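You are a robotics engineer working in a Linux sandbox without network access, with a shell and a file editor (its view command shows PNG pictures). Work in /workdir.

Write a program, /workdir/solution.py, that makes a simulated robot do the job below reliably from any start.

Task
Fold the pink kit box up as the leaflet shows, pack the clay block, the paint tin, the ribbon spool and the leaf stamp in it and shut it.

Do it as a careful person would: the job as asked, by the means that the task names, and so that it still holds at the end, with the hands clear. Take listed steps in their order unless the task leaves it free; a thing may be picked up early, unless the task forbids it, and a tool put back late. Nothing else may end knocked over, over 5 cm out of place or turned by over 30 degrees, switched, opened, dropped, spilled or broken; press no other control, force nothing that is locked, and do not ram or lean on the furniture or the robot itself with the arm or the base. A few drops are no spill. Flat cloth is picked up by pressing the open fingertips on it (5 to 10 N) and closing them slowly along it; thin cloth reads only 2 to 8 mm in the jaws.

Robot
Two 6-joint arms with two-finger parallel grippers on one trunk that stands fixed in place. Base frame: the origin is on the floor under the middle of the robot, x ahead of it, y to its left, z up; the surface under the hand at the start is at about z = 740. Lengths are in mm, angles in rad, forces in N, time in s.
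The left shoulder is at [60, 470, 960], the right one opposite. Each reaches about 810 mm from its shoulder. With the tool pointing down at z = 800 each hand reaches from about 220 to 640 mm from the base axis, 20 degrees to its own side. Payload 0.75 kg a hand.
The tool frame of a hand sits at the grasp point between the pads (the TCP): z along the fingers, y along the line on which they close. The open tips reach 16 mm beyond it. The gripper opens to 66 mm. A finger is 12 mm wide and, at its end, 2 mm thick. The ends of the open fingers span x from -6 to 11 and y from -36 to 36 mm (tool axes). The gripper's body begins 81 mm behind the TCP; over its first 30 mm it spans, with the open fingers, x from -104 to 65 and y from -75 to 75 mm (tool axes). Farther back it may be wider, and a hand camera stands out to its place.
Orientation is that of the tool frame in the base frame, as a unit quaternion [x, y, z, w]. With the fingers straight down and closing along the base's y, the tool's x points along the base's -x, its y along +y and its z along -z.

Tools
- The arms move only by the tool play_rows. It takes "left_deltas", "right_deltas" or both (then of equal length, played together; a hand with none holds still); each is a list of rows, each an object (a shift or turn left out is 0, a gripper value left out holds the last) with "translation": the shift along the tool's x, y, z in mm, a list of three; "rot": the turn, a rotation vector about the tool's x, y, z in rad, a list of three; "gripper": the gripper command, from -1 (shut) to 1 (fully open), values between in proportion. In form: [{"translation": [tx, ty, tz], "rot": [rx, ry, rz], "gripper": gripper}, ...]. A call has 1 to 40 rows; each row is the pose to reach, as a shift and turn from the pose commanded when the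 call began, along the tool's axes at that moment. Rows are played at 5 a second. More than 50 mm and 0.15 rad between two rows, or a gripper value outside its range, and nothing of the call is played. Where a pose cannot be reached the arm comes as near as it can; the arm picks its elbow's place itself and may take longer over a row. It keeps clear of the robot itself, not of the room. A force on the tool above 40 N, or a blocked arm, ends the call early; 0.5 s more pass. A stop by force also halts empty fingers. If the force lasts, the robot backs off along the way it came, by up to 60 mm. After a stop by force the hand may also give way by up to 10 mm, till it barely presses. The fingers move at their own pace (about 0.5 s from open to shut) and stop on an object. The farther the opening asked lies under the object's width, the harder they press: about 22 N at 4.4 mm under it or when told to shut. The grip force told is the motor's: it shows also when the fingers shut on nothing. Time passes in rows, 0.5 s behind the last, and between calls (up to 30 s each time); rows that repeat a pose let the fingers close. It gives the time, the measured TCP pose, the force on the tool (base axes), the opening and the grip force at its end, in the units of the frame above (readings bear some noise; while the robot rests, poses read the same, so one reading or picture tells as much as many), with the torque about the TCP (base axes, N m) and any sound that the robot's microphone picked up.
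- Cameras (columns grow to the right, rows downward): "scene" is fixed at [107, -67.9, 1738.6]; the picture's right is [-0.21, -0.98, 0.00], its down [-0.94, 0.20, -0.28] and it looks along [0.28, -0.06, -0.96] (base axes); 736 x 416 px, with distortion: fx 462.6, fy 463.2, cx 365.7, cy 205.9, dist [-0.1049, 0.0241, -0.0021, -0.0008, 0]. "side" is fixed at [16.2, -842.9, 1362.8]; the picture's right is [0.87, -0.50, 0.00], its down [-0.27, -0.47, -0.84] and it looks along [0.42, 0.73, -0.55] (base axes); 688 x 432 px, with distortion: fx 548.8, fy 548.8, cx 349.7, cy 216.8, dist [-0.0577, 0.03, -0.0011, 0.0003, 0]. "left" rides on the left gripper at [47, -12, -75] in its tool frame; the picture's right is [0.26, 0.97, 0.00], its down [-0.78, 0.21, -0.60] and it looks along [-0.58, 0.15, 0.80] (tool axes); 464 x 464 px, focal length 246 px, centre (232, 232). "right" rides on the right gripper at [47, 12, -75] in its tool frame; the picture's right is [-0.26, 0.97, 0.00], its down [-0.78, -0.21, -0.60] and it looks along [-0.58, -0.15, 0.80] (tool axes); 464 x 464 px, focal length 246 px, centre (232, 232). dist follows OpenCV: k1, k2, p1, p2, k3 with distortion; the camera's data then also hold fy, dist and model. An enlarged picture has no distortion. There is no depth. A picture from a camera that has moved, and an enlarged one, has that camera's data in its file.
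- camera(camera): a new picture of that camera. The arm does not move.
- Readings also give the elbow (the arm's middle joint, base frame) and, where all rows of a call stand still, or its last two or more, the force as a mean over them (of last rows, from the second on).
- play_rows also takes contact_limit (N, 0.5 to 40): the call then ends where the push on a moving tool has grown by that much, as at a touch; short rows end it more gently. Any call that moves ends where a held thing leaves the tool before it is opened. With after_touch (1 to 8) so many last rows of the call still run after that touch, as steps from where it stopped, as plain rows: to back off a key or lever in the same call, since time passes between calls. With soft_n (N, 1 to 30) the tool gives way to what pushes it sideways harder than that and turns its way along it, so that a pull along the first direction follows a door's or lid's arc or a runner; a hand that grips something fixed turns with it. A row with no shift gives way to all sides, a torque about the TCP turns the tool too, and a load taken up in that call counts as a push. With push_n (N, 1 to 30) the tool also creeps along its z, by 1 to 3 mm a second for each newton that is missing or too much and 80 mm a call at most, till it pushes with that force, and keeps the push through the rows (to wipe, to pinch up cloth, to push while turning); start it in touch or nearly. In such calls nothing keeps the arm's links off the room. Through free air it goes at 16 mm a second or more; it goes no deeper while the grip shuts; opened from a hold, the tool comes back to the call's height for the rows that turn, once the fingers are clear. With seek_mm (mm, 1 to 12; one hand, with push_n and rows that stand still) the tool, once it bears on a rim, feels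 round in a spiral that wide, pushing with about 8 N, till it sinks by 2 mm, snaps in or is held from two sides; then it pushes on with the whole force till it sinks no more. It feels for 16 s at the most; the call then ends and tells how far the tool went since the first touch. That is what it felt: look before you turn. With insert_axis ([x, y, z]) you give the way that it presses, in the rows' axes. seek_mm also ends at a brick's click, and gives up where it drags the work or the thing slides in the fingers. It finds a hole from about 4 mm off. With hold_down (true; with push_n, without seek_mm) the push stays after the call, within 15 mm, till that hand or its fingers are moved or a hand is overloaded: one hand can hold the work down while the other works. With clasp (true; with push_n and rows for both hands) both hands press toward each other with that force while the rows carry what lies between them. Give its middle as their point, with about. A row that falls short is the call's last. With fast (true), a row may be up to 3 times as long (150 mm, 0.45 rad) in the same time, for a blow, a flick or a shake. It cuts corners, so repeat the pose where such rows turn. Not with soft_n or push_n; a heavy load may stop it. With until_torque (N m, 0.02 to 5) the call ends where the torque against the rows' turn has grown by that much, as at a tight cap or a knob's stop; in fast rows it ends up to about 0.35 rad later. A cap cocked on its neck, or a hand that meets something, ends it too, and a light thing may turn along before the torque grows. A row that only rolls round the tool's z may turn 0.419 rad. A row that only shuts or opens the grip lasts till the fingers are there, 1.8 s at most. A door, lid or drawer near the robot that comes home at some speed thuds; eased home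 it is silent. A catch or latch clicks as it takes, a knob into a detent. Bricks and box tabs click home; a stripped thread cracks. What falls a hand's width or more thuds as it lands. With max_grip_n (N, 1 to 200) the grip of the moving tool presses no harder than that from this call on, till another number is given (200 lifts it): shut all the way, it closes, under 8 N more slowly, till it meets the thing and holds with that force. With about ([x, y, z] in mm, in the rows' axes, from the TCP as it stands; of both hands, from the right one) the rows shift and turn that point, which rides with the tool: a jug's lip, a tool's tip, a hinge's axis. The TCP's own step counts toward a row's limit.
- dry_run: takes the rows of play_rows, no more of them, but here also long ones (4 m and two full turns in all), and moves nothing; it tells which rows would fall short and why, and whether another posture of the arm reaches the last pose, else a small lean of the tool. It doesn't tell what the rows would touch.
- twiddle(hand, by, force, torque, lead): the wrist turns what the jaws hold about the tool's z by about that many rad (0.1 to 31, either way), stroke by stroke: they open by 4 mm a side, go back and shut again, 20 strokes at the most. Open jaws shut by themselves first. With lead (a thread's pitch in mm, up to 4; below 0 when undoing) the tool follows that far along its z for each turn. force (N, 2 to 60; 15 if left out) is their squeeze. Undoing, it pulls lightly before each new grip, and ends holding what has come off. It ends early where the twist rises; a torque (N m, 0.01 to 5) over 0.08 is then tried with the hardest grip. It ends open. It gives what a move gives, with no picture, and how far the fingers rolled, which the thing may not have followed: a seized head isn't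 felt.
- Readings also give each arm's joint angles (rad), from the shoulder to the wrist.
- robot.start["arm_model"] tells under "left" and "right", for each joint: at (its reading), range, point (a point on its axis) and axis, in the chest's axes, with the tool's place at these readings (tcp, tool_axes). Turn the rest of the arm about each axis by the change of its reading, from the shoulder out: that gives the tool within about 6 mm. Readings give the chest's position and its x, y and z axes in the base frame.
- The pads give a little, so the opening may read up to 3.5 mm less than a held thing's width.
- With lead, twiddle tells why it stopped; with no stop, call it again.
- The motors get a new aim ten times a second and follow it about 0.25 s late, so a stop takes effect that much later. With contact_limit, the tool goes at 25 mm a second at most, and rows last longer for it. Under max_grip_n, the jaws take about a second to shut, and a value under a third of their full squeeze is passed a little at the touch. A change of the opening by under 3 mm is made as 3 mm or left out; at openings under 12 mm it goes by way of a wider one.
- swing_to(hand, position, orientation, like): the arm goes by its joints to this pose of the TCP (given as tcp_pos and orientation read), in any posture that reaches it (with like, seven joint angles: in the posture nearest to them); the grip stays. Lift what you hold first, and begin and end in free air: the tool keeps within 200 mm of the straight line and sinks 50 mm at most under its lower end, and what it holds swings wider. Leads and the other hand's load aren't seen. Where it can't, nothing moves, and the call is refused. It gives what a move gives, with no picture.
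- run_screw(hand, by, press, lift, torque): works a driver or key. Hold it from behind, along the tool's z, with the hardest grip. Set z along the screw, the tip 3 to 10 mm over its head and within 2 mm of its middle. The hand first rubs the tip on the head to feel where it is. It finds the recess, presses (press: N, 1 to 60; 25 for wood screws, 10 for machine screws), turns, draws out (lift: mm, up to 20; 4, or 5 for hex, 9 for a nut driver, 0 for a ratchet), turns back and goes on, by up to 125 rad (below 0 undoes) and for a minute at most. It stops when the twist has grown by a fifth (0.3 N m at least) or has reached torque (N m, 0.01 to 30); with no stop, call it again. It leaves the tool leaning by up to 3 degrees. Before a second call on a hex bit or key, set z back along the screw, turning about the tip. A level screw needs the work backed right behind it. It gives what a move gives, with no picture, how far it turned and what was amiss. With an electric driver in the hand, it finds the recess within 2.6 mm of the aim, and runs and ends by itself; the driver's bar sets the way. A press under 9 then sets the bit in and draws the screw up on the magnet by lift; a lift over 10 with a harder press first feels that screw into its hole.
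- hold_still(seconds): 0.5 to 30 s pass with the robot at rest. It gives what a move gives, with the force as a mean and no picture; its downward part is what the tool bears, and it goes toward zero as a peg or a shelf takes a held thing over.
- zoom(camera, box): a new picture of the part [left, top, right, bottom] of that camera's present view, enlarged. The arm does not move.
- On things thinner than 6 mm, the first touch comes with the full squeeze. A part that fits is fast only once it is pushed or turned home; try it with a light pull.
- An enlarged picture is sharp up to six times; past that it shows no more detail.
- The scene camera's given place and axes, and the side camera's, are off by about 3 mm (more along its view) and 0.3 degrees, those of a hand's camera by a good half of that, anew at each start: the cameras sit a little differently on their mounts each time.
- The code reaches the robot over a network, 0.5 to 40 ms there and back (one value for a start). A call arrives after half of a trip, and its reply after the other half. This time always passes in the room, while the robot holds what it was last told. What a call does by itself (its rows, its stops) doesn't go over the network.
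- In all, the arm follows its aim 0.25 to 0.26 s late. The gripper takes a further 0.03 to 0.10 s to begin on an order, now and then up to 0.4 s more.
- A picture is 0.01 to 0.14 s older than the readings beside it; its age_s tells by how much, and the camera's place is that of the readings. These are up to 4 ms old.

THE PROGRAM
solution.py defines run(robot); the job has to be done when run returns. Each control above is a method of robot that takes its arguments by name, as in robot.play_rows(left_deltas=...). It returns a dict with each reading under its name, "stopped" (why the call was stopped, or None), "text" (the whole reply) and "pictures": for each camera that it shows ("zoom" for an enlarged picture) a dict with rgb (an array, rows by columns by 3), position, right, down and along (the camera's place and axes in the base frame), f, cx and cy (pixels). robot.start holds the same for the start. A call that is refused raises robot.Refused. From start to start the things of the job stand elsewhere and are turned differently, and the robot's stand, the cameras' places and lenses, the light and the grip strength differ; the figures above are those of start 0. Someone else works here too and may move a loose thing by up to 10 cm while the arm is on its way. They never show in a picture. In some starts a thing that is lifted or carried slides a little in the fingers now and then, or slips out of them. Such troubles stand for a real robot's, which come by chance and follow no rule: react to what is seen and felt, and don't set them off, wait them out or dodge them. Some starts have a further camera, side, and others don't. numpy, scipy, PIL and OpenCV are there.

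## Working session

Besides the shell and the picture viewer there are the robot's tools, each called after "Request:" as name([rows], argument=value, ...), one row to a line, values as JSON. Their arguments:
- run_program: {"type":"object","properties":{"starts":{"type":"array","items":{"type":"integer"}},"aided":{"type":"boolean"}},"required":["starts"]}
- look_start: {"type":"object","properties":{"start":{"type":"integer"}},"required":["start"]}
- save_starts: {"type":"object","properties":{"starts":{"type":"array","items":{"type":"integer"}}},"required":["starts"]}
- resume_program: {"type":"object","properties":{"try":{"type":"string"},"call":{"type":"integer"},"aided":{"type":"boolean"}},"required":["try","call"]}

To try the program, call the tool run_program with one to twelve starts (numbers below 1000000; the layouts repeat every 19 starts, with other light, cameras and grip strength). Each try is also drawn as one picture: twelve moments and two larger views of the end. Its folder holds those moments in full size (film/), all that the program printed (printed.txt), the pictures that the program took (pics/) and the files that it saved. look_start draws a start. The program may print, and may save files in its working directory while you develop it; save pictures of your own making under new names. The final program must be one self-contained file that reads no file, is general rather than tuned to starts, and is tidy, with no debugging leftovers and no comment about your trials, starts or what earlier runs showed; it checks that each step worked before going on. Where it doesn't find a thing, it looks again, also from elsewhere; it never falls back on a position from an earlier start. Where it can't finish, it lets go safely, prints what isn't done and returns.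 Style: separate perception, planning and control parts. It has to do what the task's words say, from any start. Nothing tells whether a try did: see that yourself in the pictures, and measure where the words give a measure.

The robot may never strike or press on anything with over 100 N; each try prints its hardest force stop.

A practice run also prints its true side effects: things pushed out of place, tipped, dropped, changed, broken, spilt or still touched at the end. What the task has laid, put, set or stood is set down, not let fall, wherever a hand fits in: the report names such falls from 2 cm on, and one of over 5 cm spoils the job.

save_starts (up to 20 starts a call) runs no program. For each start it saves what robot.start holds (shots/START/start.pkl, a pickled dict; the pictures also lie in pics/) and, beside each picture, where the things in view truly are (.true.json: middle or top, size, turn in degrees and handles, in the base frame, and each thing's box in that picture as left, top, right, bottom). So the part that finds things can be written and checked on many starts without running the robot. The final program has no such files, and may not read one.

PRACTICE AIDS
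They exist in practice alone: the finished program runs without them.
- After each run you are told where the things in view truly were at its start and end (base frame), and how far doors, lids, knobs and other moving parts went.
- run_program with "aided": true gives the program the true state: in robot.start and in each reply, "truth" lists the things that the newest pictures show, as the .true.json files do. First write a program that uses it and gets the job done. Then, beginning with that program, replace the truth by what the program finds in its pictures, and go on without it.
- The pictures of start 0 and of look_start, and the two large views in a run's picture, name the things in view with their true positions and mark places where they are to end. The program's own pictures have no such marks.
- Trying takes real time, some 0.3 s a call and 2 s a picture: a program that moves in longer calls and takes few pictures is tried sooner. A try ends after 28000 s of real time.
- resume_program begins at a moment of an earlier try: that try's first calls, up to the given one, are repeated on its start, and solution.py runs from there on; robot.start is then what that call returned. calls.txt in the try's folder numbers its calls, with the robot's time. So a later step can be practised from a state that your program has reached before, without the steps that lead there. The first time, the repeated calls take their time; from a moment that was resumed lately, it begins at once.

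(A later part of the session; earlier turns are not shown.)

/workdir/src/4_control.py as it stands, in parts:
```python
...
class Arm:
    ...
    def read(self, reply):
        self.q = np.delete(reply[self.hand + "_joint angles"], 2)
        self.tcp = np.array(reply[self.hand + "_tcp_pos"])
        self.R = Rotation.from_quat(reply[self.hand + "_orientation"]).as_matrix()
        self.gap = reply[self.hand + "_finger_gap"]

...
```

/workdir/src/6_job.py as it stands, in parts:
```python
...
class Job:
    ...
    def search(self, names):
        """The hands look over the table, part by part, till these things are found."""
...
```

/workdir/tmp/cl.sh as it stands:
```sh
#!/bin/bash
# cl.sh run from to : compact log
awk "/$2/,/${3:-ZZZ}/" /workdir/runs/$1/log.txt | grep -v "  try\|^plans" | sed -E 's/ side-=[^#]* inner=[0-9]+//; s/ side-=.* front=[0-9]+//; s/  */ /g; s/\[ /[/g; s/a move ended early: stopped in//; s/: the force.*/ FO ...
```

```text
truly, at the start (base frame, mm): pink kit box middle [297.0, -95.0, 741.0], turned 149.0 degrees; clay block middle [437.0, 120.0, 749.0], turned -75.0 degrees; pink kit box inside top [296.0, -96.0, 743.0], turned 149.0 degrees; paint tin middle [510.0, 2.0, 749.0], turned -108.0 degrees; ribbon spool middle [503.0, -208.0, 749.0], turned -155.0 degrees; leaf stamp middle [590.0, -127.0, 749.0], turned -83.0 degrees; pink kit box inner wall middle [385.0, 51.0, 741.0], turned to 0.0 degrees (shut 90.0, open 0.0); pink kit box wall top middle [371.0, 28.0, 741.0], turned to -0.0 degrees (shut 90.0, open 0.0); pink kit box front wall middle [357.0, 4.0, 741.0], turned to -0.0 degrees (shut 90.0, open 0.0); pink kit box right front ear middle [263.0, 63.0, 741.0], turned to -0.0 degrees (shut 90.0, open 0.0); pink kit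 box left front ear middle [452.0, -52.0, 741.0], turned to -0.0 degrees (shut 90.0, open 0.0); pink kit box left back ear middle [331.0, -251.0, 741.0], turned to 0.0 degrees (shut 90.0, open 0.0); pink kit box right side middle [202.0, -37.0, 741.0], turned to 0.0 degrees (shut 90.0, open 0.0); pink kit box left side middle [391.0, -152.0, 741.0], turned to 0.0 degrees (shut 90.0, open 0.0); pink kit box back wall middle [236.0, -194.0, 741.0], turned to -0.0 degrees (shut 90.0, open 0.0); pink kit box left lid wing middle [263.0, -343.0, 741.0], turned to 0.0 degrees (shut 90.0, open 0.0)
truly, at the end (base frame, mm): pink kit box middle [412.0, -12.0, 741.0], turned 152.0 degrees; clay block middle [392.0, 25.0, 752.0], turned 150.0 degrees; pink kit box inside top [411.0, -14.0, 743.0], turned 152.0 degrees; paint tin middle [429.0, -61.0, 752.0], turned -139.0 degrees; ribbon spool middle [358.0, -39.0, 752.0], turned 117.0 degrees; leaf stamp middle [467.0, -1.0, 752.0], turned -89.0 degrees; pink kit box right front ear middle [403.0, 93.0, 766.0], turned to 89.6 degrees (shut 90.0, open 0.0); leaflet middle [444.0, -499.0, 873.0], turned -137.0 degrees; pink kit box wall top middle [454.0, 66.0, 790.0], turned to 88.1 degrees (shut 90.0, open 0.0); pink kit box front wall middle [456.0, 69.0, 766.0], turned to 89.4 degrees (shut 90.0, open 0.0); pink kit box lid flap middle [450.0, 59.0, 773.0], turned to 87.9 degrees (shut 90.0, open 0.0); pink kit box inner wall middle [452.0, 62.0, 766.0], turned to 91.1 degrees (shut 90.0, open 0.0); pink kit box right side middle [336.0, 29.0, 766.0], turned to 89.5 degrees (shut 90.0, open 0.0); pink kit box right lid wing middle [338.0, 24.0, 772.0], turned to 88.7 degrees (shut 90.0, open 0.0); pink kit box left front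 ear middle [504.0, 38.0, 766.0], turned to 89.6 degrees (shut 90.0, open 0.0); pink kit box lid middle [409.0, -18.0, 791.0], turned to 91.6 degrees (shut 90.0, open 0.0)
truly, parts that move: pink kit box inner wall turns from 90 (shut) to 0 (open) degrees: 0 at the start, 0 to 107.5 on the way, 91.1 at the end; pink kit box wall top turns from 90 (shut) to 0 (open) degrees: -0 at the start, -0 to 98.2 on the way, 88.1 at the end; pink kit box front wall turns from 90 (shut) to 0 (open) degrees: -0 at the start, -0.1 to 90.8 on the way, 89.4 at the end; pink kit box right front ear turns from 90 (shut) to 0 (open) degrees: -0 at the start, -0.2 to 90.9 on the way, 89.6 at the end; pink kit box left front ear turns from 90 (shut) to 0 (open) degrees: -0 at the start, -3.9 to 90.9 on the way, 89.6 at the end; pink kit box left back ear turns from 90 (shut) to 0 (open) degrees: 0 at the start, -3.8 to 172 on the way, 92.9 at the end; pink kit box right side turns from 90 (shut) to 0 (open) degrees: 0 at the start, 0 to 131.4 on the way, 89.5 at the end; pink kit box left side turns from 90 (shut) to 0 (open) degrees: 0 at the start, 0 to 136.2 on the way, 89.5 at the end
finished

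start 116: the program ran to its end; ended at 1094 s after 445 calls; force stops 1, the hardest at 40 N; side effects: none; picture: runs/079_start116/film.png
truly, at the start (base frame, mm): pink kit box middle [280.0, -105.0, 741.0], turned 140.0 degrees; clay block middle [487.0, 77.0, 749.0], turned -51.0 degrees; pink kit box inside top [279.0, -106.0, 743.0], turned 140.0 degrees; paint tin middle [531.0, -36.0, 749.0], turned -168.0 degrees; ribbon spool middle [426.0, -257.0, 749.0], turned -105.0 degrees; leaf stamp middle [599.0, -121.0, 749.0], turned -129.0 degrees; pink kit box left side middle [364.0, -176.0, 741.0], turned to 0.0 degrees (shut 90.0, open 0.0); pink kit box left back ear middle [290.0, -264.0, 741.0], turned to 0.0 degrees (shut 90.0, open 0.0); pink kit box right front ear middle [271.0, 56.0, 741.0], turned to -0.0 degrees (shut 90.0, open 0.0); pink kit box inner wall middle [390.0, 25.0, 741.0], turned to 0.0 degrees (shut 90.0, open 0.0); pink kit box wall top middle [372.0, 4.0, 741.0], turned to -0.0 degrees (shut 90.0, open 0.0); pink kit box front wall middle [354.0, -16.0, 741.0], turned to -0.0 degrees (shut 90.0, open 0.0); leaflet middle [469.0, -500.0, 873.0], turned -143.0 degrees; pink kit box left front ear middle [440.0, -87.0, 741.0], turned to -0.0 degrees (shut 90.0, open 0.0); pink kit box back wall middle [205.0, -193.0, 741.0], turned to -0.0 degrees (shut 90.0, open 0.0); pink kit box left lid wing middle [209.0, -345.0, 741.0], turned to 0.0 degrees (shut 90.0, open 0.0)
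truly, at the end (base frame, mm): pink kit box middle [420.0, -10.0, 741.0], turned 155.0 degrees; clay block middle [397.0, 24.0, 752.0], turned -24.0 degrees; pink kit box inside top [419.0, -12.0, 743.0], turned 155.0 degrees; paint tin middle [440.0, -58.0, 752.0], turned -162.0 degrees; ribbon spool middle [369.0, -41.0, 752.0], turned -130.0 degrees; leaf stamp middle [469.0, -3.0, 752.0], turned -145.0 degrees; pink kit box right front ear middle [404.0, 94.0, 766.0], turned to 89.6 degrees (shut 90.0, open 0.0); leaflet middle [469.0, -500.0, 873.0], turned -143.0 degrees; pink kit box wall top middle [456.0, 70.0, 790.0], turned to 90.2 degrees (shut 90.0, open 0.0); pink kit box front wall middle [458.0, 73.0, 766.0], turned to 89.4 degrees (shut 90.0, open 0.0); pink kit box lid flap middle [453.0, 63.0, 771.0], turned to 87.4 degrees (shut 90.0, open 0.0); pink kit box inner wall middle [455.0, 67.0, 766.0], turned to 88.9 degrees (shut 90.0, open 0.0); pink kit box right side middle [341.0, 26.0, 766.0], turned to 89.5 degrees (shut 90.0, open 0.0); pink kit box right lid wing middle [343.0, 21.0, 771.0], turned to 89.3 degrees (shut 90.0, open 0.0); pink kit box left front ear middle [509.0, 46.0, 766.0], turned to 89.6 degrees (shut 90.0, open 0.0); pink kit box lid middle [417.0, -16.0, 790.0], turned to 92.2 degrees (shut 90.0, open 0.0)
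truly, parts that move: pink kit box left side turns from 90 (shut) to 0 (open) degrees: 0 at the start, 0 to 135.5 on the way, 89.5 at the end; pink kit box left back ear turns from 90 (shut) to 0 (open) degrees: 0 at the start, -2.7 to 172 on the way, 93.5 at the end; pink kit box right front ear turns from 90 (shut) to 0 (open) degrees: -0 at the start, -0 to 90.9 on the way, 89.6 at the end; pink kit box inner wall turns from 90 (shut) to 0 (open) degrees: 0 at the start, 0 to 107 on the way, 88.9 at the end; pink kit box wall top turns from 90 (shut) to 0 (open) degrees: -0 at the start, -0 to 98.3 on the way, 90.2 at the end; pink kit box front wall turns from 90 (shut) to 0 (open) degrees: -0 at the start, -0.1 to 90.8 on the way, 89.4 at the end; pink kit box left front ear turns from 90 (shut) to 0 (open) degrees: -0 at the start, -2.7 to 90.9 on the way, 89.6 at the end; pink kit box back wall turns from 90 (shut) to 0 (open) degrees: -0 at the start, -1 to 84.2 on the way, 13.7 at the end
raising the back wall: a move ended early: stopped in row 13 (left hand): the force on the tool passed its limit at 40 N (the readings are from after the stop); the commanded pose is now the measured one
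finished

start 117: the program ran to its end; ended at 1200 s after 509 calls; force stops 1, the hardest at 40 N; side effects: none; picture: runs/079_start117/film.png
truly, at the start (base frame, mm): pink kit box middle [279.0, -139.0, 741.0], turned 154.0 degrees; clay block middle [431.0, 75.0, 749.0], turned -44.0 degrees; pink kit box inside top [278.0, -140.0, 743.0], turned 154.0 degrees; paint tin middle [527.0, 82.0, 749.0], turned -170.0 degrees; ribbon spool middle [533.0, -130.0, 749.0], turned -141.0 degrees; leaf stamp middle [554.0, -13.0, 749.0], turned -136.0 degrees; pink kit box left side middle [378.0, -188.0, 741.0], turned to 0.0 degrees (shut 90.0, open 0.0); pink kit box left back ear middle [327.0, -291.0, 741.0], turned to 0.0 degrees (shut 90.0, open 0.0); pink kit box left front ear middle [430.0, -82.0, 741.0], turned to -0.0 degrees (shut 90.0, open 0.0); pink kit box back wall middle [228.0, -242.0, 741.0], turned to -0.0 degrees (shut 90.0, open 0.0); pink kit box front wall middle [330.0, -35.0, 741.0], turned to -0.0 degrees (shut 90.0, open 0.0); pink kit box wall top middle [343.0, -10.0, 741.0], turned to -0.0 degrees (shut 90.0, open 0.0); pink kit box right front ear middle [232.0, 16.0, 741.0], turned to -0.0 degrees (shut 90.0, open 0.0); pink kit box inner wall middle [355.0, 14.0, 741.0], turned to 0.0 degrees (shut 90.0, open 0.0); pink kit box left lid wing middle [268.0, -389.0, 741.0], turned to 0.0 degrees (shut 90.0, open 0.0); pink kit box right side middle [180.0, -90.0, 741.0], turned to 0.0 degrees (shut 90.0, open 0.0)
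truly, at the end (base frame, mm): pink kit box middle [408.0, -10.0, 741.0], turned 151.0 degrees; clay block middle [540.0, 239.0, 749.0], turned -104.0 degrees; pink kit box inside top [408.0, -11.0, 743.0], turned 151.0 degrees; paint tin middle [590.0, 211.0, 749.0], turned 175.0 degrees; ribbon spool middle [514.0, -272.0, 749.0], turned -141.0 degrees; leaf stamp middle [573.0, -207.0, 749.0], turned 164.0 degrees; pink kit box lid flap middle [260.0, -278.0, 815.0], turned to 74.8 degrees (shut 90.0, open 0.0); pink kit box left lid wing middle [373.0, -243.0, 794.0], turned to 90.6 degrees (shut 90.0, open 0.0); leaflet middle [419.0, -536.0, 873.0], turned -145.0 degrees; pink kit box lid middle [301.0, -204.0, 775.0], turned to -1.6 degrees (shut 90.0, open 0.0); pink kit box wall top middle [451.0, 67.0, 790.0], turned to 88.0 degrees (shut 90.0, open 0.0); pink kit box front wall middle [453.0, 70.0, 766.0], turned to 89.4 degrees (shut 90.0, open 0.0); pink kit box right lid wing middle [229.0, -163.0, 794.0], turned to 89.0 degrees (shut 90.0, open 0.0); pink kit box inner wall middle [449.0, 64.0, 766.0], turned to 91.2 degrees (shut 90.0, open 0.0); pink kit box right side middle [332.0, 32.0, 766.0], turned to 89.1 degrees (shut 90.0, open 0.0); pink kit box left front ear middle [502.0, 39.0, 766.0], turned to 89.6 degrees (shut 90.0, open 0.0)
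truly, parts that move: pink kit box left side turns from 90 (shut) to 0 (open) degrees: 0 at the start, 0 to 135.3 on the way, 89.1 at the end; pink kit box left back ear turns from 90 (shut) to 0 (open) degrees: 0 at the start, -2 to 172 on the way, 93.1 at the end; pink kit box left front ear turns from 90 (shut) to 0 (open) degrees: -0 at the start, -2 to 90.9 on the way, 89.6 at the end; pink kit box back wall turns from 90 (shut) to 0 (open) degrees: -0 at the start, -0.4 to 83.6 on the way, 15.3 at the end; pink kit box front wall turns from 90 (shut) to 0 (open) degrees: -0 at the start, -0.1 to 90.8 on the way, 89.4 at the end; pink kit box wall top turns from 90 (shut) to 0 (open) degrees: -0 at the start, -0 to 98.2 on the way, 88 at the end; pink kit box right front ear turns from 90 (shut) to 0 (open) degrees: -0 at the start, -0 to 90.9 on the way, 89.6 at the end; pink kit box inner wall turns from 90 (shut) to 0 (open) degrees: 0 at the start, 0 to 109.6 on the way, 91.2 at the end
setting the paint tin aside: the paint tin is not in the grip
raising the back wall: a move ended early: stopped in row 12 (left hand): the force on the tool passed its limit at 40 N (the readings are from after the stop); the commanded pose is now the measured one
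packing the things: the fingers do not go down round the clay block
packing the things: the fingers do not go down round the clay block
packing the things: the clay block is not in the grip
packing the things: the fingers do not go down round the clay block
packing the things: the fingers do not go down round the clay block
packing the things: the clay block is not in the grip
packing the things: the fingers do not go down round the clay block
packing the things: the clay block is not in the grip
packing the things: the fingers do not go down round the clay block
packing the things: the clay block is not in the grip
packing the things: the fingers do not go down round the clay block
packing the things: the clay block is not in the grip
packing the things: the fingers do not go down round the clay block
packing the things: the clay block is not in the grip
packing the things did not work
FAILED in pack #509 t=1200 box [283.6 298. ] 61.2 err [ 3.3 -0.2  0.2] wing-=95/91

start 118: the program ran to its end; ended at 1082 s after 425 calls; force stops 0; side effects: none; picture: runs/079_start118/film.png
truly, at the start (base frame, mm): pink kit box middle [283.0, -152.0, 741.0], turned 130.0 degrees; clay block middle [516.0, 105.0, 749.0], turned -56.0 degrees; pink kit box inside top [282.0, -153.0, 743.0], turned 130.0 degrees; paint tin middle [486.0, -10.0, 749.0], turned -144.0 degrees; ribbon spool middle [528.0, -137.0, 749.0], turned -140.0 degrees; leaf stamp middle [625.0, -89.0, 749.0], turned -121.0 degrees; pink kit box right front ear middle [303.0, 8.0, 741.0], turned to -0.0 degrees (shut 90.0, open 0.0); pink kit box left side middle [354.0, -237.0, 741.0], turned to 0.0 degrees (shut 90.0, open 0.0); pink kit box inner wall middle [414.0, -44.0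, 741.0], turned to 0.0 degrees (shut 90.0, open 0.0); pink kit box wall top middle [393.0, -61.0, 741.0], turned to -0.0 degrees (shut 90.0, open 0.0); pink kit box left front ear middle [444.0, -162.0, 741.0], turned to -0.0 degrees (shut 90.0, open 0.0); pink kit box front wall middle [372.0, -78.0, 741.0], turned to -0.0 degrees (shut 90.0, open 0.0); pink kit box left back ear middle [265.0, -311.0, 741.0], turned to 0.0 degrees (shut 90.0, open 0.0); pink kit box right side middle [212.0, -67.0, 741.0], turned to 0.0 degrees (shut 90.0, open 0.0); pink kit box back wall middle [194.0, -226.0, 741.0], turned to -0.0 degrees (shut 90.0, open 0.0); leaflet middle [467.0, -459.0, 873.0], turned -134.0 degrees
truly, at the end (base frame, mm): pink kit box middle [416.0, -12.0, 741.0], turned 153.0 degrees; clay block middle [396.0, 22.0, 752.0], turned -28.0 degrees; pink kit box inside top [415.0, -14.0, 743.0], turned 153.0 degrees; paint tin middle [460.0, -14.0, 752.0], turned -169.0 degrees; ribbon spool middle [421.0, -74.0, 752.0], turned -138.0 degrees; leaf stamp middle [366.0, -36.0, 752.0], turned -27.0 degrees; pink kit box right front ear middle [405.0, 92.0, 766.0], turned to 89.6 degrees (shut 90.0, open 0.0); leaflet middle [467.0, -459.0, 873.0], turned -134.0 degrees; pink kit box wall top middle [456.0, 66.0, 790.0], turned to 88.1 degrees (shut 90.0, open 0.0); pink kit box front wall middle [458.0, 69.0, 766.0], turned to 89.4 degrees (shut 90.0, open 0.0); pink kit box lid flap middle [452.0, 59.0, 773.0], turned to 88.1 degrees (shut 90.0, open 0.0); pink kit box inner wall middle [454.0, 63.0, 766.0], turned to 91.1 degrees (shut 90.0, open 0.0); pink kit box right side middle [339.0, 27.0, 766.0], turned to 89.6 degrees (shut 90.0, open 0.0);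 pink kit box right lid wing middle [341.0, 22.0, 772.0], turned to 88.5 degrees (shut 90.0, open 0.0); pink kit box left front ear middle [507.0, 40.0, 766.0], turned to 89.6 degrees (shut 90.0, open 0.0); pink kit box lid middle [413.0, -19.0, 791.0], turned to 91.4 degrees (shut 90.0, open 0.0)
truly, parts that move: pink kit box right front ear turns from 90 (shut) to 0 (open) degrees: -0 at the start, -0.1 to 91.5 on the way, 89.6 at the end; pink kit box left side turns from 90 (shut) to 0 (open) degrees: 0 at the start, 0 to 135.4 on the way, 89.6 at the end; pink kit box inner wall turns from 90 (shut) to 0 (open) degrees: 0 at the start, 0 to 107.6 on the way, 91.1 at the end; pink kit box wall top turns from 90 (shut) to 0 (open) degrees: -0 at the start, -0 to 98.3 on the way, 88.1 at the end; pink kit box left front ear turns from 90 (shut) to 0 (open) degrees: -0 at the start, -2.5 to 91.2 on the way, 89.6 at the end; pink kit box front wall turns from 90 (shut) to 0 (open) degrees: -0 at the start, -0.1 to 90.9 on the way, 89.4 at the end; pink kit box left back ear turns from 90 (shut) to 0 (open) degrees: 0 at the start, -2.4 to 172 on the way, 93.1 at the end; pink kit box right side turns from 90 (shut) to 0 (open) degrees: 0 at the start, 0 to 132.2 on the way, 89.6 at the end
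finished

start 119: the program ran to its end; ended at 1056 s after 430 calls; force stops 1, the hardest at 40 N; side effects: none; picture: runs/079_start119/film.png
truly, at the start (base frame, mm): pink kit box middle [331.0, -134.0, 741.0], turned 140.0 degrees; clay block middle [491.0, 110.0, 749.0], turned -37.0 degrees; pink kit box inside top [330.0, -136.0, 743.0], turned 140.0 degrees; paint tin middle [553.0, 54.0, 749.0], turned -134.0 degrees; ribbon spool middle [524.0, -193.0, 749.0], turned -118.0 degrees; leaf stamp middle [597.0, -105.0, 749.0], turned -106.0 degrees; pink kit box left side middle [415.0, -206.0, 741.0], turned to 0.0 degrees (shut 90.0, open 0.0); pink kit box left back ear middle [340.0, -294.0, 741.0], turned to 0.0 degrees (shut 90.0, open 0.0); pink kit box back wall middle [256.0, -223.0, 741.0], turned to -0.0 degrees (shut 90.0, open 0.0); pink kit box left front ear middle [491.0, -117.0, 741.0], turned to -0.0 degrees (shut 90.0, open 0.0); pink kit box front wall middle [406.0, -46.0, 741.0], turned to -0.0 degrees (shut 90.0, open 0.0); pink kit box right side middle [246.0, -63.0, 741.0], turned to 0.0 degrees (shut 90.0, open 0.0); pink kit box left lid wing middle [259.0, -374.0, 741.0], turned to 0.0 degrees (shut 90.0, open 0.0); pink kit box right front ear middle [323.0, 27.0, 741.0], turned to -0.0 degrees (shut 90.0, open 0.0); pink kit box right back ear middle [172.0, -151.0, 741.0], turned to 0.0 degrees (shut 90.0, open 0.0); pink kit box lid middle [184.0, -307.0, 741.0], turned to 0.0 degrees (shut 90.0, open 0.0)
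truly, at the end (base frame, mm): pink kit box middle [410.0, -13.0, 741.0], turned 152.0 degrees; clay block middle [390.0, 22.0, 752.0], turned -28.0 degrees; pink kit box inside top [409.0, -14.0, 743.0], turned 152.0 degrees; paint tin middle [421.0, -64.0, 752.0], turned -162.0 degrees; ribbon spool middle [360.0, -41.0, 752.0], turned -115.0 degrees; leaf stamp middle [462.0, -9.0, 752.0], turned -88.0 degrees; pink kit box right front ear middle [400.0, 92.0, 766.0], turned to 89.6 degrees (shut 90.0, open 0.0); pink kit box wall top middle [451.0, 66.0, 790.0], turned to 88.9 degrees (shut 90.0, open 0.0); leaflet middle [489.0, -474.0, 873.0], turned -128.0 degrees; pink kit box front wall middle [452.0, 69.0, 766.0], turned to 89.4 degrees (shut 90.0, open 0.0); pink kit box lid flap middle [447.0, 59.0, 772.0], turned to 87.7 degrees (shut 90.0, open 0.0); pink kit box inner wall middle [449.0, 62.0, 766.0], turned to 90.3 degrees (shut 90.0, open 0.0); pink kit box right side middle [333.0, 28.0, 766.0], turned to 89.5 degrees (shut 90.0, open 0.0); pink kit box right lid wing middle [335.0, 22.0, 772.0], turned to 88.8 degrees (shut 90.0, open 0.0); pink kit box left front ear middle [502.0, 39.0, 766.0], turned to 89.6 degrees (shut 90.0, open 0.0); pink kit box lid middle [407.0, -19.0, 790.0], turned to 91.8 degrees (shut 90.0, open 0.0)
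truly, parts that move: pink kit box left side turns from 90 (shut) to 0 (open) degrees: 0 at the start, 0 to 135.1 on the way, 89.5 at the end; pink kit box left back ear turns from 90 (shut) to 0 (open) degrees: 0 at the start, -1.8 to 172 on the way, 92.9 at the end; pink kit box back wall turns from 90 (shut) to 0 (open) degrees: -0 at the start, -0.4 to 84.3 on the way, 13.7 at the end; pink kit box left front ear turns from 90 (shut) to 0 (open) degrees: -0 at the start, -1.8 to 92.2 on the way, 89.6 at the end; pink kit box front wall turns from 90 (shut) to 0 (open) degrees: -0 at the start, -0.1 to 91.3 on the way, 89.4 at the end; pink kit box right side turns from 90 (shut) to 0 (open) degrees: 0 at the start, 0 to 131.3 on the way, 89.5 at the end; pink kit box left lid wing turns from 90 (shut) to 0 (open) degrees: 0 at the start, 0 to 172 on the way, 90 at the end; pink kit box right front ear turns from 90 (shut) to 0 (open) degrees: -0 at the start, -0 to 92.3 on the way, 89.6 at the end
raising the back wall: a move ended early: stopped in row 12 (left hand): the force on the tool passed its limit at 40 N (the readings are from after the stop); the commanded pose is now the measured one
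finished
```

```bash
cd /workdir; cat > tmp/shl.sh <<'EOF'
#!/bin/bash
# shl.sh RUN_startN : compact shut log
W=400 /workdir/tmp/cl.sh $1 'STAGE shut' | grep -v "^thing\|^look" | sed -E 's/wing-=[0-9]* wing\+=[0-9]* //; s/ g[0-9]+//g; s/back=[0-9]+ //; s/miss //; s/\.([] ])/\1/g; s/ \]/]/g; s/gap /g/; s/lid=/l/; s/flap=/f/' | cut -c1-110
EOF
chmod +x tmp/shl.sh; tmp/shl.sh 079_start110 | head -44
```

```text
STAGE shut
pair ('R', {'along': -25, 'lean': 10, 'flip': 1, 'closing': 0}) ('L', {'along': 30, 'lean': -20, 'flip': -1})
#421 L [352 245] z88 [1 0 0] g9 F0,7,2 B[280 294 151] f74
#422 R [-37 412] z97 [1 -0 0] g0 F0,-1,4 B[280 294 151] f74
#425 L [352 246] z66 [2 0 0] g9 F1,6,3 B[280 294 151] f74
#426 L [353 242] z55 [0 3 -0] g7 F1,-1,16 B[280 294 151] f74
#428 R [303 314] z143 [-1 -1 -4] g0 F-10,3,-0 B[281 294 151] f74
#429 R [303 314] z144 [-1 -1 -3] g0 F-9,2,-0 B[281 294 151] f74
#430 R [314 311] z125 [-1 -2 -5] g0 F-12,3,-0 B[281 294 151] f74
#431 R [324 308] z104 [-2 -2 -5] g0 F-13,2,-0 B[281 294 151] f74
#432 L [351 243] z55 [0 2 0] g8 F2,3,12 B[281 294 151] f74
#433 R [326 307] z95 [-3 -3 -6] g0 F-11,3,0 B[281 294 151] f74
#434 R [330 307] z87 [-2 -3 -6] g0 F-12,3,-0 B[281 294 151] f74
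#435 R [331 307] z78 [-2 -3 -7] g0 F-12,4,0 B[280 294 151] f74
#436 R [333 306] z68 [-2 -4 -8] g0 F-11,3,1 B[280 294 151] f74
#437 R [335 306] z59 [-1 -3 -8] g0 F-12,3,2 B[280 294 151] f74
#438 L [391 213] z93 [-1 1 -2] g9 F-2,-7,-3 B[281 295 151] f74
#439 R [334 307] z36 [-2 -6 -16] g0 F-9,2,1 B[281 295 151] f74
#441 R [340 303] z110 [-0 0 -2] g0 F-0,0,-4 B[281 295 151] f74
chose True 6 {'back': 22, 'lid': 18}
#444 L [438 26] z170 [-1 0 0] g65 F-0,-7,-2 B[281 295 151] f74
#445 R [-86 453] z238 [-0 -2 -1] g65 F5,-3,1 B[281 295 151] l23 f75
chose True 7 {'back': 18, 'lid': 17}
pair ('R', {'along': -25, 'lean': 0, 'flip': 1, 'closing': 0}) ('L', {'along': 50, 'lean': -20, 'flip': -1})
#447 L [348 228] z88 [3 0 0] g8 F1,6,2 B[281 295 151] l23 f75
#448 R [-12 403] z161 [-1 -1 0] g0 F-1,-1,3 B[281 295 151] l23 f75
#451 L [348 228] z66 [3 1 1] g8 F0,5,3 B[281 295 151] l23 f75
#452 L [346 229] z67 [3 0 1] g8 F1,4,2 B[281 295 151] l23 f75
#453 L [346 223] z55 [-1 3 -0] g6 F-1,1,18 B[281 295 151] l23 f75
#454 R [303 315] z143 [-1 -1 -3] g0 F-9,3,-1 B[281 295 151] l23 f75
#455 R [304 315] z143 [-0 -0 -3] g0 F-10,1,-1 B[281 295 151] l23 f75
#456 R [314 312] z125 [-1 -2 -4] g0 F-11,2,-0 B[281 295 151] l23 f75
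#457 R [325 310] z103 [-1 -3 -5] g0 F-11,3,0 B[281 295 151] l23 f75
#458 L [343 224] z55 [-1 1 0] g7 F2,6,14 B[281 295 151] l23 f75
#459 R [328 309] z95 [-1 -3 -5] g0 F-12,2,-0 B[281 295 151] l23 f75
#460 R [331 309] z86 [-1 -3 -6] g0 F-13,3,0 B[281 295 151] l23 f75
#461 R [331 308] z78 [-2 -4 -6] g0 F-10,1,1 B[281 295 151] l23 f75
#462 R [334 308] z70 [-1 -3 -5] g0 F-11,2,0 B[281 295 151] l23 f75
#463 R [335 307] z60 [-2 -3 -6] g0 F-11,2,2 B[281 295 151] l23 f75
#464 L [386 196] z93 [0 1 -2] g8 F-1,-6,-4 B[280 296 151] l23 f75
#465 R [334 307] z37 [-2 -5 -14] g0 F-7,1,3 B[280 296 151] l23 f75
#467 R [339 306] z109 [-0 -1 -2] g0 F2,-1,-3 B[280 296 151] l23 f75
chose True 6 {'back': 31, 'lid': 24}
#470 L [439 27] z170 [-0 1 0] g65 F0,-6,-2 B[280 296 151] l23 f75
```

```bash
cd /workdir; ls runs/079_start110/pics | grep png | tail -42 | tr '\n' ' '; cat sheet.py | head -30; tmp/shl.sh 079_start110 | tail -n +45 | grep -v "^#4[0-9]* R \[3[0-3]" | head -50
```

```text
390_left.png 394_scene.png 397_right.png 404_left.png 405_right.png 408_scene.png 410_left.png 416_left.png 419_left.png 421_scene.png 423_right.png 429_right.png 432_right.png 434_scene.png 436_right.png 442_right.png 445_right.png 447_scene.png 449_right.png 455_right.png 458_right.png 460_scene.png 463_right.png 464_left.png 483_left.png 484_right.png 487_scene.png 490_right.png 491_left.png 510_left.png 511_right.png 514_scene.png 517_right.png 518_left.png 535_left.png 536_right.png 539_scene.png 542_right.png 543_left.png 561_left.png 562_right.png 565_scene.png import sys,glob,os
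from PIL import Image, ImageDraw
run=sorted(glob.glob('runs/*'+(sys.argv[1] if sys.argv[1]!='-' else '')+'*'))[-1] if not os.path.isdir(sys.argv[1]) else sys.argv[1]
fs=[f for f in sorted(glob.glob(run+'/pics/*.png')) if not os.path.basename(f).startswith('000')]
sel=eval('fs'+sys.argv[2]) if len(sys.argv)>2 else fs
H=int(sys.argv[3]) if len(sys.argv)>3 else 380
ims=[]
for f in sel:
    im=Image.open(f).convert('RGB'); im=im.resize((im.width*H//im.height,H)); ImageDraw.Draw(im).text((3,3),os.path.basename(f)[:-4],fill='yellow'); ims.append(im)
rows=[[]]
for im in ims:
    if sum(i.width for i in rows[-1])+im.width>1560: rows.append([])
    rows[-1].append(im)
W=Image.new('RGB',(max(sum(i.width for i in r) for r in rows),H*len(rows)))
for k,r in enumerate(rows):
    x=0
    for im in r: W.paste(im,(x,k*H)); x+=im.width
W.save('tmp/a.png'); print(run,len(fs))
#471 R [-86 452] z240 [-1 -0 0] g65 F5,-3,1 B[280 296 151] l29 f75
chose True 7 {'back': 27, 'lid': 16}
pair ('R', {'along': -25, 'lean': 0, 'flip': 1, 'closing': 0}) ('L', {'along': 50, 'lean': -20, 'flip': -1})
#473 L [347 229] z89 [2 0 1] g9 F1,6,2 B[280 296 151] l29 f75
#474 R [7 397] z184 [-0 -0 1] g0 F-0,-0,5 B[280 296 151] l29 f75
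#477 L [348 230] z67 [3 0 1] g9 F1,5,3 B[280 296 151] l29 f75
#478 L [348 225] z55 [-0 3 -0] g7 F3,0,19 B[280 296 151] l29 f75
#482 L [359 224] z54 [7 12 -0] g6 F8,2,22 B[285 299 152] l61 f75
#485 L [357 225] z55 [6 10 -0] g6 F6,1,22 B[285 299 153] l59 f75
#488 L [355 225] z55 [5 9 -0] g6 F5,-1,22 B[285 301 153] l58 f75
#490 L [385 198] z95 [-0 0 -0] g9 F-1,-7,-3 B[284 301 153] l58 f75
#491 L [386 199] z115 [0 0 0] g28 F-2,0,-4 B[284 301 153] l58 f75
chose True 6 {'back': 22, 'lid': 23}
#495 L [439 27] z170 [-0 1 0] g65 F-1,-8,-2 B[284 301 153] l58 f75
#496 R [-87 453] z241 [-1 -2 1] g65 F5,-4,1 B[284 301 153] l27 f74
chose True 7 {'back': 21, 'lid': 22}
pair ('R', {'along': -25, 'lean': 0, 'flip': 1, 'closing': 0}) ('L', {'along': 50, 'lean': -20, 'flip': -1})
#498 L [349 231] z88 [3 1 0] g9 F0,6,3 B[284 301 153] l27 f74
#499 R [12 414] z180 [-1 -1 1] g0 F-1,-0,2 B[284 301 153] l27 f74
#502 L [349 231] z66 [3 1 0] g9 F1,5,4 B[284 301 153] l27 f74
#503 L [346 232] z66 [3 -0 0] g9 F1,3,3 B[284 301 153] l27 f74
#504 L [346 227] z55 [-1 2 -0] g7 F-3,-1,17 B[284 301 153] l27 f74
#505 R [315 319] z194 [4 5 47] g0 F-21,4,24 B[288 302 154] l60 f74
#506 R [316 319] z192 [4 5 45] g0 F-19,3,22 B[288 302 154] l60 f74
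#507 R [316 319] z189 [4 5 42] g0 F-15,1,23 B[287 303 154] l59 f74
#508 L [355 226] z54 [4 9 -1] g7 F3,1,18 B[288 304 154] l59 f74
#509 R [316 320] z184 [4 5 36] g0 F-12,2,19 B[288 304 154] l59 f74
#510 R [316 320] z181 [4 5 34] g0 F-11,1,20 B[288 304 154] l58 f74
#511 L [354 226] z54 [3 8 -1] g7 F2,-0,19 B[288 304 154] l58 f74
#512 R [315 320] z176 [4 4 29] g0 F-9,1,18 B[288 304 154] l58 f74
#513 R [315 320] z172 [4 4 25] g0 F-7,-0,16 B[288 304 154] l58 f74
#514 L [351 226] z55 [1 6 -0] g7 F-1,-1,18 B[289 303 154] l58 f74
#515 R [315 321] z196 [1 -0 8] g0 F2,-0,-2 B[288 302 154] l58 f74
#516 L [385 196] z94 [-2 2 -2] g9 F-1,-3,-4 B[288 304 154] l58 f74
#517 L [386 197] z114 [1 0 0] g27 F-0,-0,-4 B[288 304 154] l58 f74
#518 R [316 323] z223 [1 -0 5] g28 F-2,1,-4 B[288 304 154] l58 f74
chose True 6 {'back': 26, 'lid': 24}
#521 L [438 27] z170 [-1 0 0] g65 F-2,-6,-2 B[288 304 154] l58 f74
#522 R [-88 452] z239 [-2 -2 -0] g65 F6,-3,0 B[288 304 154] l30 f74
chose True 7 {'back': 26, 'lid': 27}
```

```bash
cd /workdir; python3 sheet.py runs/079_start110 '[-17:-11]' 400
```

```text
runs/079_start110 135
```

View /workdir/tmp/a.png

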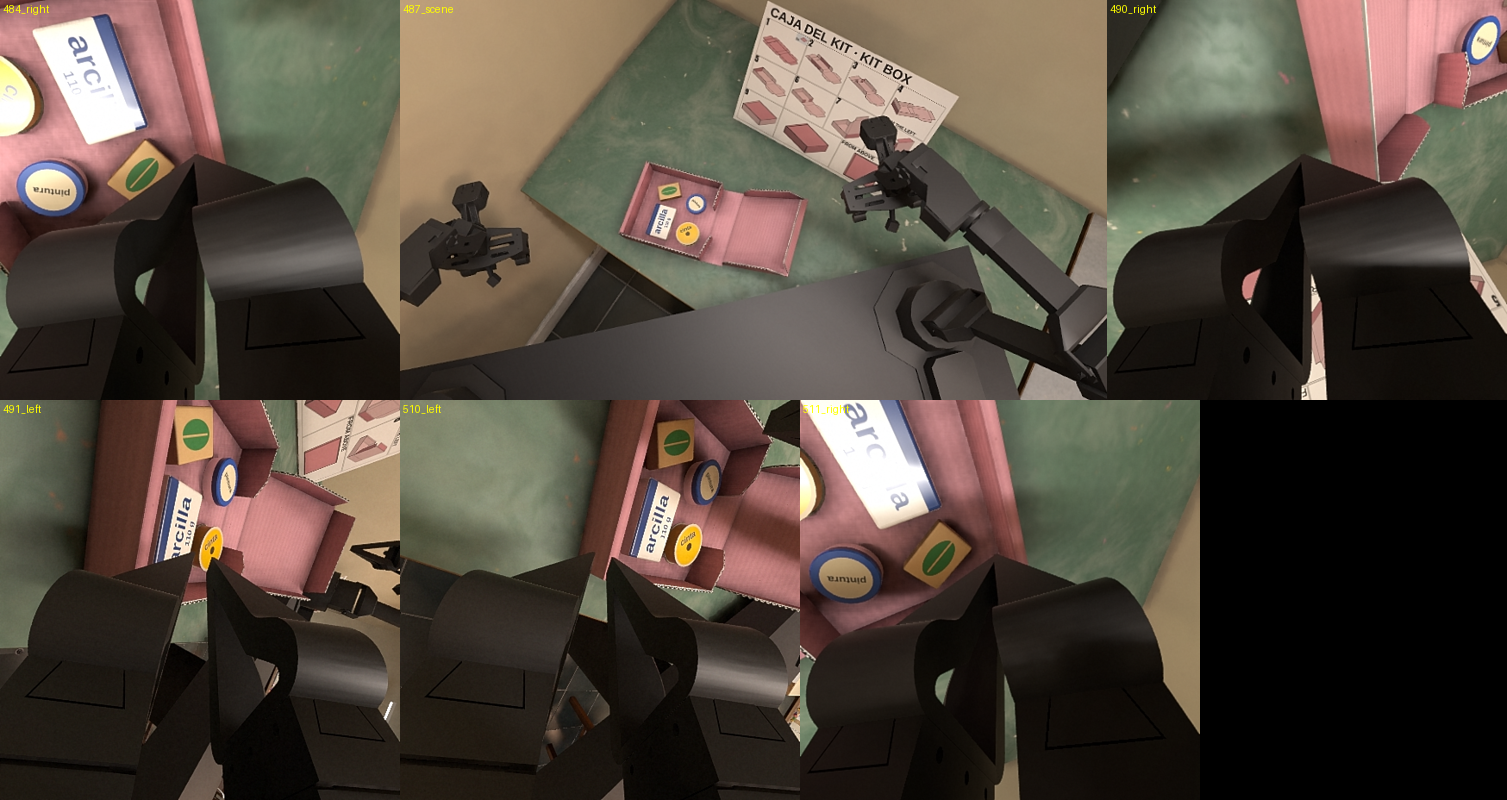

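```bash
cd /workdir; for s in runs/079_start11[0124-9]; do echo -n "${s: -3} "; python3 - $s <<'EOF'
import re,sys
st=None; out=[]; mx={}
for l in open(sys.argv[1]+'/log.txt'):
    if l.startswith('STAGE'): st=l.split()[1]
    if l.startswith('#') and st in('wall','flat','lift','pack'):
        b=re.search(r' back=(-?\d+)',l); d=re.search(r' lid=(-?\d+)',l)
        mx.setdefault(st,[]).append((int(b[1]) if b else 0,int(d[1]) if d else 0))
    if l.startswith('#') and st=='pack': last=l
for k,v in mx.items():
    u=[x for i,x in enumerate(v) if not i or x!=v[i-1]]
    print(k,' '.join('%d/%d'%x for x in u[-5:]),end=' | ')
print(re.findall(r'(?:backE.|wing.|side.)=\d+',last))
EOF
done; tmp/shl.sh 079_start111 | head -32
```

```text
110 wall 0/0 0/9 82/9 21/0 | flat 21/0 0/0 | lift 0/0 0/3 0/0 13/0 | pack 13/0 | ['side-=89', 'side+=89', 'backE-=93', 'backE+=75', 'wing-=90', 'wing+=89']
111 wall 0/0 0/8 84/8 23/0 | flat 23/0 0/0 | lift 0/0 0/5 0/0 13/0 | pack 13/0 | ['side-=89', 'side+=89', 'backE-=93', 'backE+=93', 'wing-=90', 'wing+=89']
112 wall 0/0 0/8 84/8 23/0 | flat 23/0 0/0 | lift 0/0 15/0 | pack 15/0 | ['side-=89', 'side+=89', 'backE-=93', 'backE+=93', 'wing-=90', 'wing+=89']
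114 wall 0/0 0/8 82/8 22/0 | flat 22/0 0/0 | lift 0/0 14/0 | pack 14/0 | ['side-=89', 'side+=89', 'backE-=93', 'backE+=92', 'wing-=90', 'wing+=89']
115 wall 0/0 0/8 84/14 22/0 | flat 22/0 0/0 | lift 0/0 0/2 0/0 15/0 | pack 15/0 | ['side-=89', 'side+=89', 'backE-=93', 'backE+=92', 'wing-=90', 'wing+=89']
116 wall 0/0 0/8 84/14 23/14 23/0 | flat 23/0 0/0 | lift 0/0 0/4 0/6 0/0 14/0 | pack 14/0 | ['side-=89', 'side+=89', 'backE-=94', 'backE+=93', 'wing-=90', 'wing+=89']
117 wall 0/0 0/8 84/8 23/8 23/0 | flat 23/0 0/0 | lift 0/0 15/0 | pack 15/0 | ['side-=89', 'side+=89', 'backE-=93', 'backE+=93', 'wing-=91', 'wing+=89']
118 wall 0/0 0/8 83/14 23/0 | flat 23/0 0/0 | lift 0/0 15/0 | pack 15/0 | ['side-=89', 'side+=89', 'backE-=93', 'backE+=92', 'wing-=90', 'wing+=88']
119 wall 0/0 0/8 84/8 23/0 | flat 23/0 0/0 | lift 0/0 0/4 0/0 14/0 | pack 14/0 | ['side-=89', 'side+=89', 'backE-=93', 'backE+=92', 'wing-=90', 'wing+=89']
STAGE shut
pair ('R', {'along': -25, 'lean': 10, 'flip': -1, 'closing': 90}) ('L', {'along': 50, 'lean': -20, 'flip': 1})
#397 L [351 226] z87 [1 1 -0] g9 F-1,6,3 B[279 296 150] f74
#398 R [-33 410] z97 [1 -0 1] g0 F-0,-1,4 B[279 296 150] f74
#401 L [351 227] z65 [2 0 -0] g9 F-0,7,2 B[279 296 150] f74
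#402 L [353 224] z54 [1 3 -1] g6 F2,-1,17 B[279 296 150] f74
#404 R [306 315] z146 [-1 -1 -1] g0 F-11,3,-0 B[279 296 150] l49 f75
#405 R [306 315] z145 [-0 -1 -2] g0 F-11,2,0 B[279 296 150] l50 f75
#406 R [318 312] z128 [-1 -1 -2] g0 F-13,2,0 B[279 296 150] l58 f75
#407 R [327 309] z106 [-2 -3 -3] g0 F-13,3,-0 B[279 296 150] l67 f75
#408 L [353 222] z49 [0 7 -5] g9 F6,8,12 B[278 298 151] l67 f86
#409 R [331 309] z98 [-1 -3 -3] g0 F-14,3,3 B[278 298 151] l70 f92
#410 R [334 308] z88 [-1 -3 -5] g0 F-13,2,2 B[278 298 151] l74 f94
#411 R [337 308] z83 [-0 -2 -1] g0 F-18,3,6 B[279 299 152] l76 f96
#412 R [339 308] z83 [-0 -3 6] g0 F-18,2,10 B[280 300 152] l76 f96
#413 R [344 308] z83 [3 -0 14] g0 F-17,2,15 B[285 304 156] l76 f96
#414 R [308 314] z143 [-0 0 -5] g0 F13,-3,-0 B[285 304 156] l81 f90
#415 L [351 223] z47 [-1 3 -8] g10 F1,6,11 B[285 304 156] l61 f75
#416 R [307 314] z143 [-0 -0 -4] g0 F11,-2,-1 B[285 304 156] l61 f75
#417 R [319 311] z128 [-1 -0 -2] g0 F-12,3,-0 B[285 304 156] l65 f75
#418 R [330 309] z105 [-0 -1 -4] g0 F-12,4,0 B[285 304 156] l73 f75
T STOP  row 7 (L hand): the held thing L the tool
#419 L [351 223] z50 [-0 -0 0] g8 F1,1,2 B[285 304 156] l73 f75
#420 L [352 218] z62 [-3 4 -11] g27 F2,4,-8 B[283 318 168] l72 f52
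#421 R [331 318] z132 [2 -3 7] g28 F1,-0,-3 B[284 321 168] l66 f58
chose False 6 {'back': 85, 'lid': 68}
#425 L [439 26] z171 [-0 2 1] g65 F-1,-7,-2 B[284 321 168] l65 f59
#426 R [-88 452] z243 [-2 -2 3] g65 F6,-3,2 B[284 321 168] l45 f59
chose True 7 {'back': 45, 'lid': 50}
pair ('R', {'along': -25, 'lean': 0, 'flip': 1, 'closing': 0}) ('L', {'along': 50, 'lean': -20, 'flip': -1})
#428 L [351 251] z77 [-0 -0 -0] g33 F6,9,0 B[284 321 168] l45 f59
#430 L [363 253] z27 [1 0 -0] g8 F4,11,-0 B[280 299 151] l45 f59
```

```bash
cd /workdir; cat > tmp/shst.py <<'EOF'
import re,sys,glob,numpy as np
u=np.array([.5,.866,0]); v=np.array([-.866,.5,0])
for d in sorted(sum([glob.glob('runs/%s_start*'%r) for r in sys.argv[1:]],[])):
    t=open(d+'/log.txt').read()
    if 'STAGE shut' not in t: continue
    t=t.split('STAGE shut')[1].split('chose')[0]; o=[]; seen=0
    p=re.findall(r"'along': (-?\d+), 'lean': (-?\d+), 'flip': (-?\d)(?:, 'closing': (\d+))?",t)
    for l in t.split('\n'):
        m=re.match(r'#\d+ (left|right) n=\d+ tip \[([^\]]*)\] z([-\d.]+) miss \[([^\]]*)\] gap ([-\d.]+) F([-\d]+),([-\d]+),([-\d]+).*B\[([^\]]*)\]',l)
        if not m: continue
        ms=np.array(m[4].split(),float); z=float(m[3]); lid=re.search(r' lid=(\d+)',l); fl=re.search(r'flap=(\d+)',l); B=np.array(m[9].split(),float)
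        if m[1]=='left' and z<70: o.append('L(%.0f,%.0f,%.0f)'%(ms@u,ms@v,ms[2])); seen+=z<60
        if m[1]=='right' and seen>1 and z<125 and z>50 and lid and len(o)<12: o.append('%s/%s:%.0f'%(lid[1],fl[1],ms[2]))
    print(d[5:8]+d[-3:],','.join(p[0][1:]),','.join(p[1][:3]),' '.join(o[:11]))
EOF
python3 tmp/shst.py 074 077 079; grep -n "backE+" runs/079_start110/log.txt | sed -E 's/.*(#[0-9]+ [a-z]+).*(backE\+=[0-9]+).*/\1 \2/' | awk '$3!=p{print; p=$3}'; grep -n STAGE runs/079_start110/log.txt | tail -9 | tr '\n' ' '
```

```text
074100 10,1,0 30,-20,-1 L(3,-2,1) L(-1,-2,1) L(-1,4,-3) L(3,4,-5) 60/90:6 L(1,3,-4) 59/74:-5 L(2,3,-6) 60/94:2 67/107:-4 70/111:-4
074102 10,1,0 30,-20,-1 L(2,-3,2) L(-0,-3,2) L(1,3,-3) L(2,3,-4) 65/101:-4 69/104:-5 73/106:-5 76/106:-1 83/103:-2 85/104:3 92/88:0
074105 0,1,0 50,-20,-1 L(2,-4,2) L(3,3,-3) L(3,3,-4) 64/90:-4 66/92:1 67/91:8 L(5,2,-5) 63/76:-5 L(5,5,-9) 64/80:-4 69/87:-5
074106 10,1,0 50,-20,-1 L(0,-1,1) L(2,3,-2) L(3,3,-3) 65/96:-4 66/96:2 72/104:-3 76/108:-3 79/105:0 81/105:5 92/88:-2
074107 0,1,0 50,-20,-1 L(-0,-3,2) L(2,3,-3) L(3,3,-3) 65/93:-4 66/95:2 73/101:-3 78/104:-6 79/106:-2 81/106:3 92/88:1
074108 10,-1,90 50,-20,1 L(2,-3,-1) L(2,-2,-1) L(1,2,-2) L(1,2,-2) 63/90:0 68/100:-2 72/104:-4 77/107:-4 79/106:0 81/105:5 92/88:-2
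074109 10,1,0 30,-20,-1 L(3,-5,3) L(1,-4,1) L(0,3,-3) L(2,3,-3) 65/101:-4 69/104:-4 73/106:-4 76/106:-1 84/103:-2 85/104:4 92/87:-1
077104 10,1,0 50,-20,1 L(1,-2,-0) L(3,2,-2) L(3,2,-2) 71/102:-4 75/105:-5 78/106:-4 80/105:-0 83/104:2 91/88:0
079110 10,1,0 30,-20,-1 L(2,-2,1) L(3,2,-0) L(2,1,0)
079111 10,-1,90 50,-20,1 L(2,-1,-1) L(4,1,-1) L(6,3,-6) 70/92:-3 74/94:-5 76/96:-2 76/96:7 76/96:15 L(3,3,-8) 73/75:-5 L(-0,0,1)
079112 10,1,0 30,-20,-1 L(4,-2,0) L(1,-2,1) L(1,2,-1) L(1,2,0) 70/104:-4 74/106:-4 76/106:-2 84/103:-3 86/103:0 92/88:-2
079114 10,1,0 30,-20,-1 L(2,-2,0) L(4,2,-0) L(4,1,-0) 70/100:-4 74/103:-4 78/103:-6 80/102:-2 85/101:-2 93/87:-0
079115 10,1,0 30,-20,-1 L(2,-1,0) L(3,3,-1) L(3,2,-0) 71/101:-5 74/104:-4 78/104:-4 82/102:-3 86/102:-2 92/88:0
079116 10,-1,90 50,-20,1 L(1,-4,1) L(2,1,-0) L(2,1,1) 70/102:-4 74/104:-4 77/106:-4 79/105:0 81/104:5 92/87:1
079118 10,1,0 30,-20,-1 L(2,-2,1) L(3,2,-0) L(3,2,-1) 70/100:-5 74/102:-5 78/103:-7 80/102:-4 84/102:-2 91/88:-0
079119 10,1,0 30,-20,-1 L(2,-2,1) L(2,-2,1) L(1,3,-0) L(2,2,0) 70/103:-4 74/106:-3 77/105:-2 83/102:-2 87/102:-0 92/88:-1
#248 left backE+=172
#250 left backE+=93
#256 t backE+=92
#257 left backE+=93
#269 left backE+=92
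#403 right backE+=75
#420 t backE+=92
#421 left backE+=75
#428 right backE+=78
#454 right backE+=80
#489 right backE+=93
427:STAGE bear+ 470:STAGE wall 534:STAGE flat 560:STAGE wing+ 597:STAGE wing- 632:STAGE flap 667:STAGE lift 706:STAGE pack 788:STAGE shut 
```

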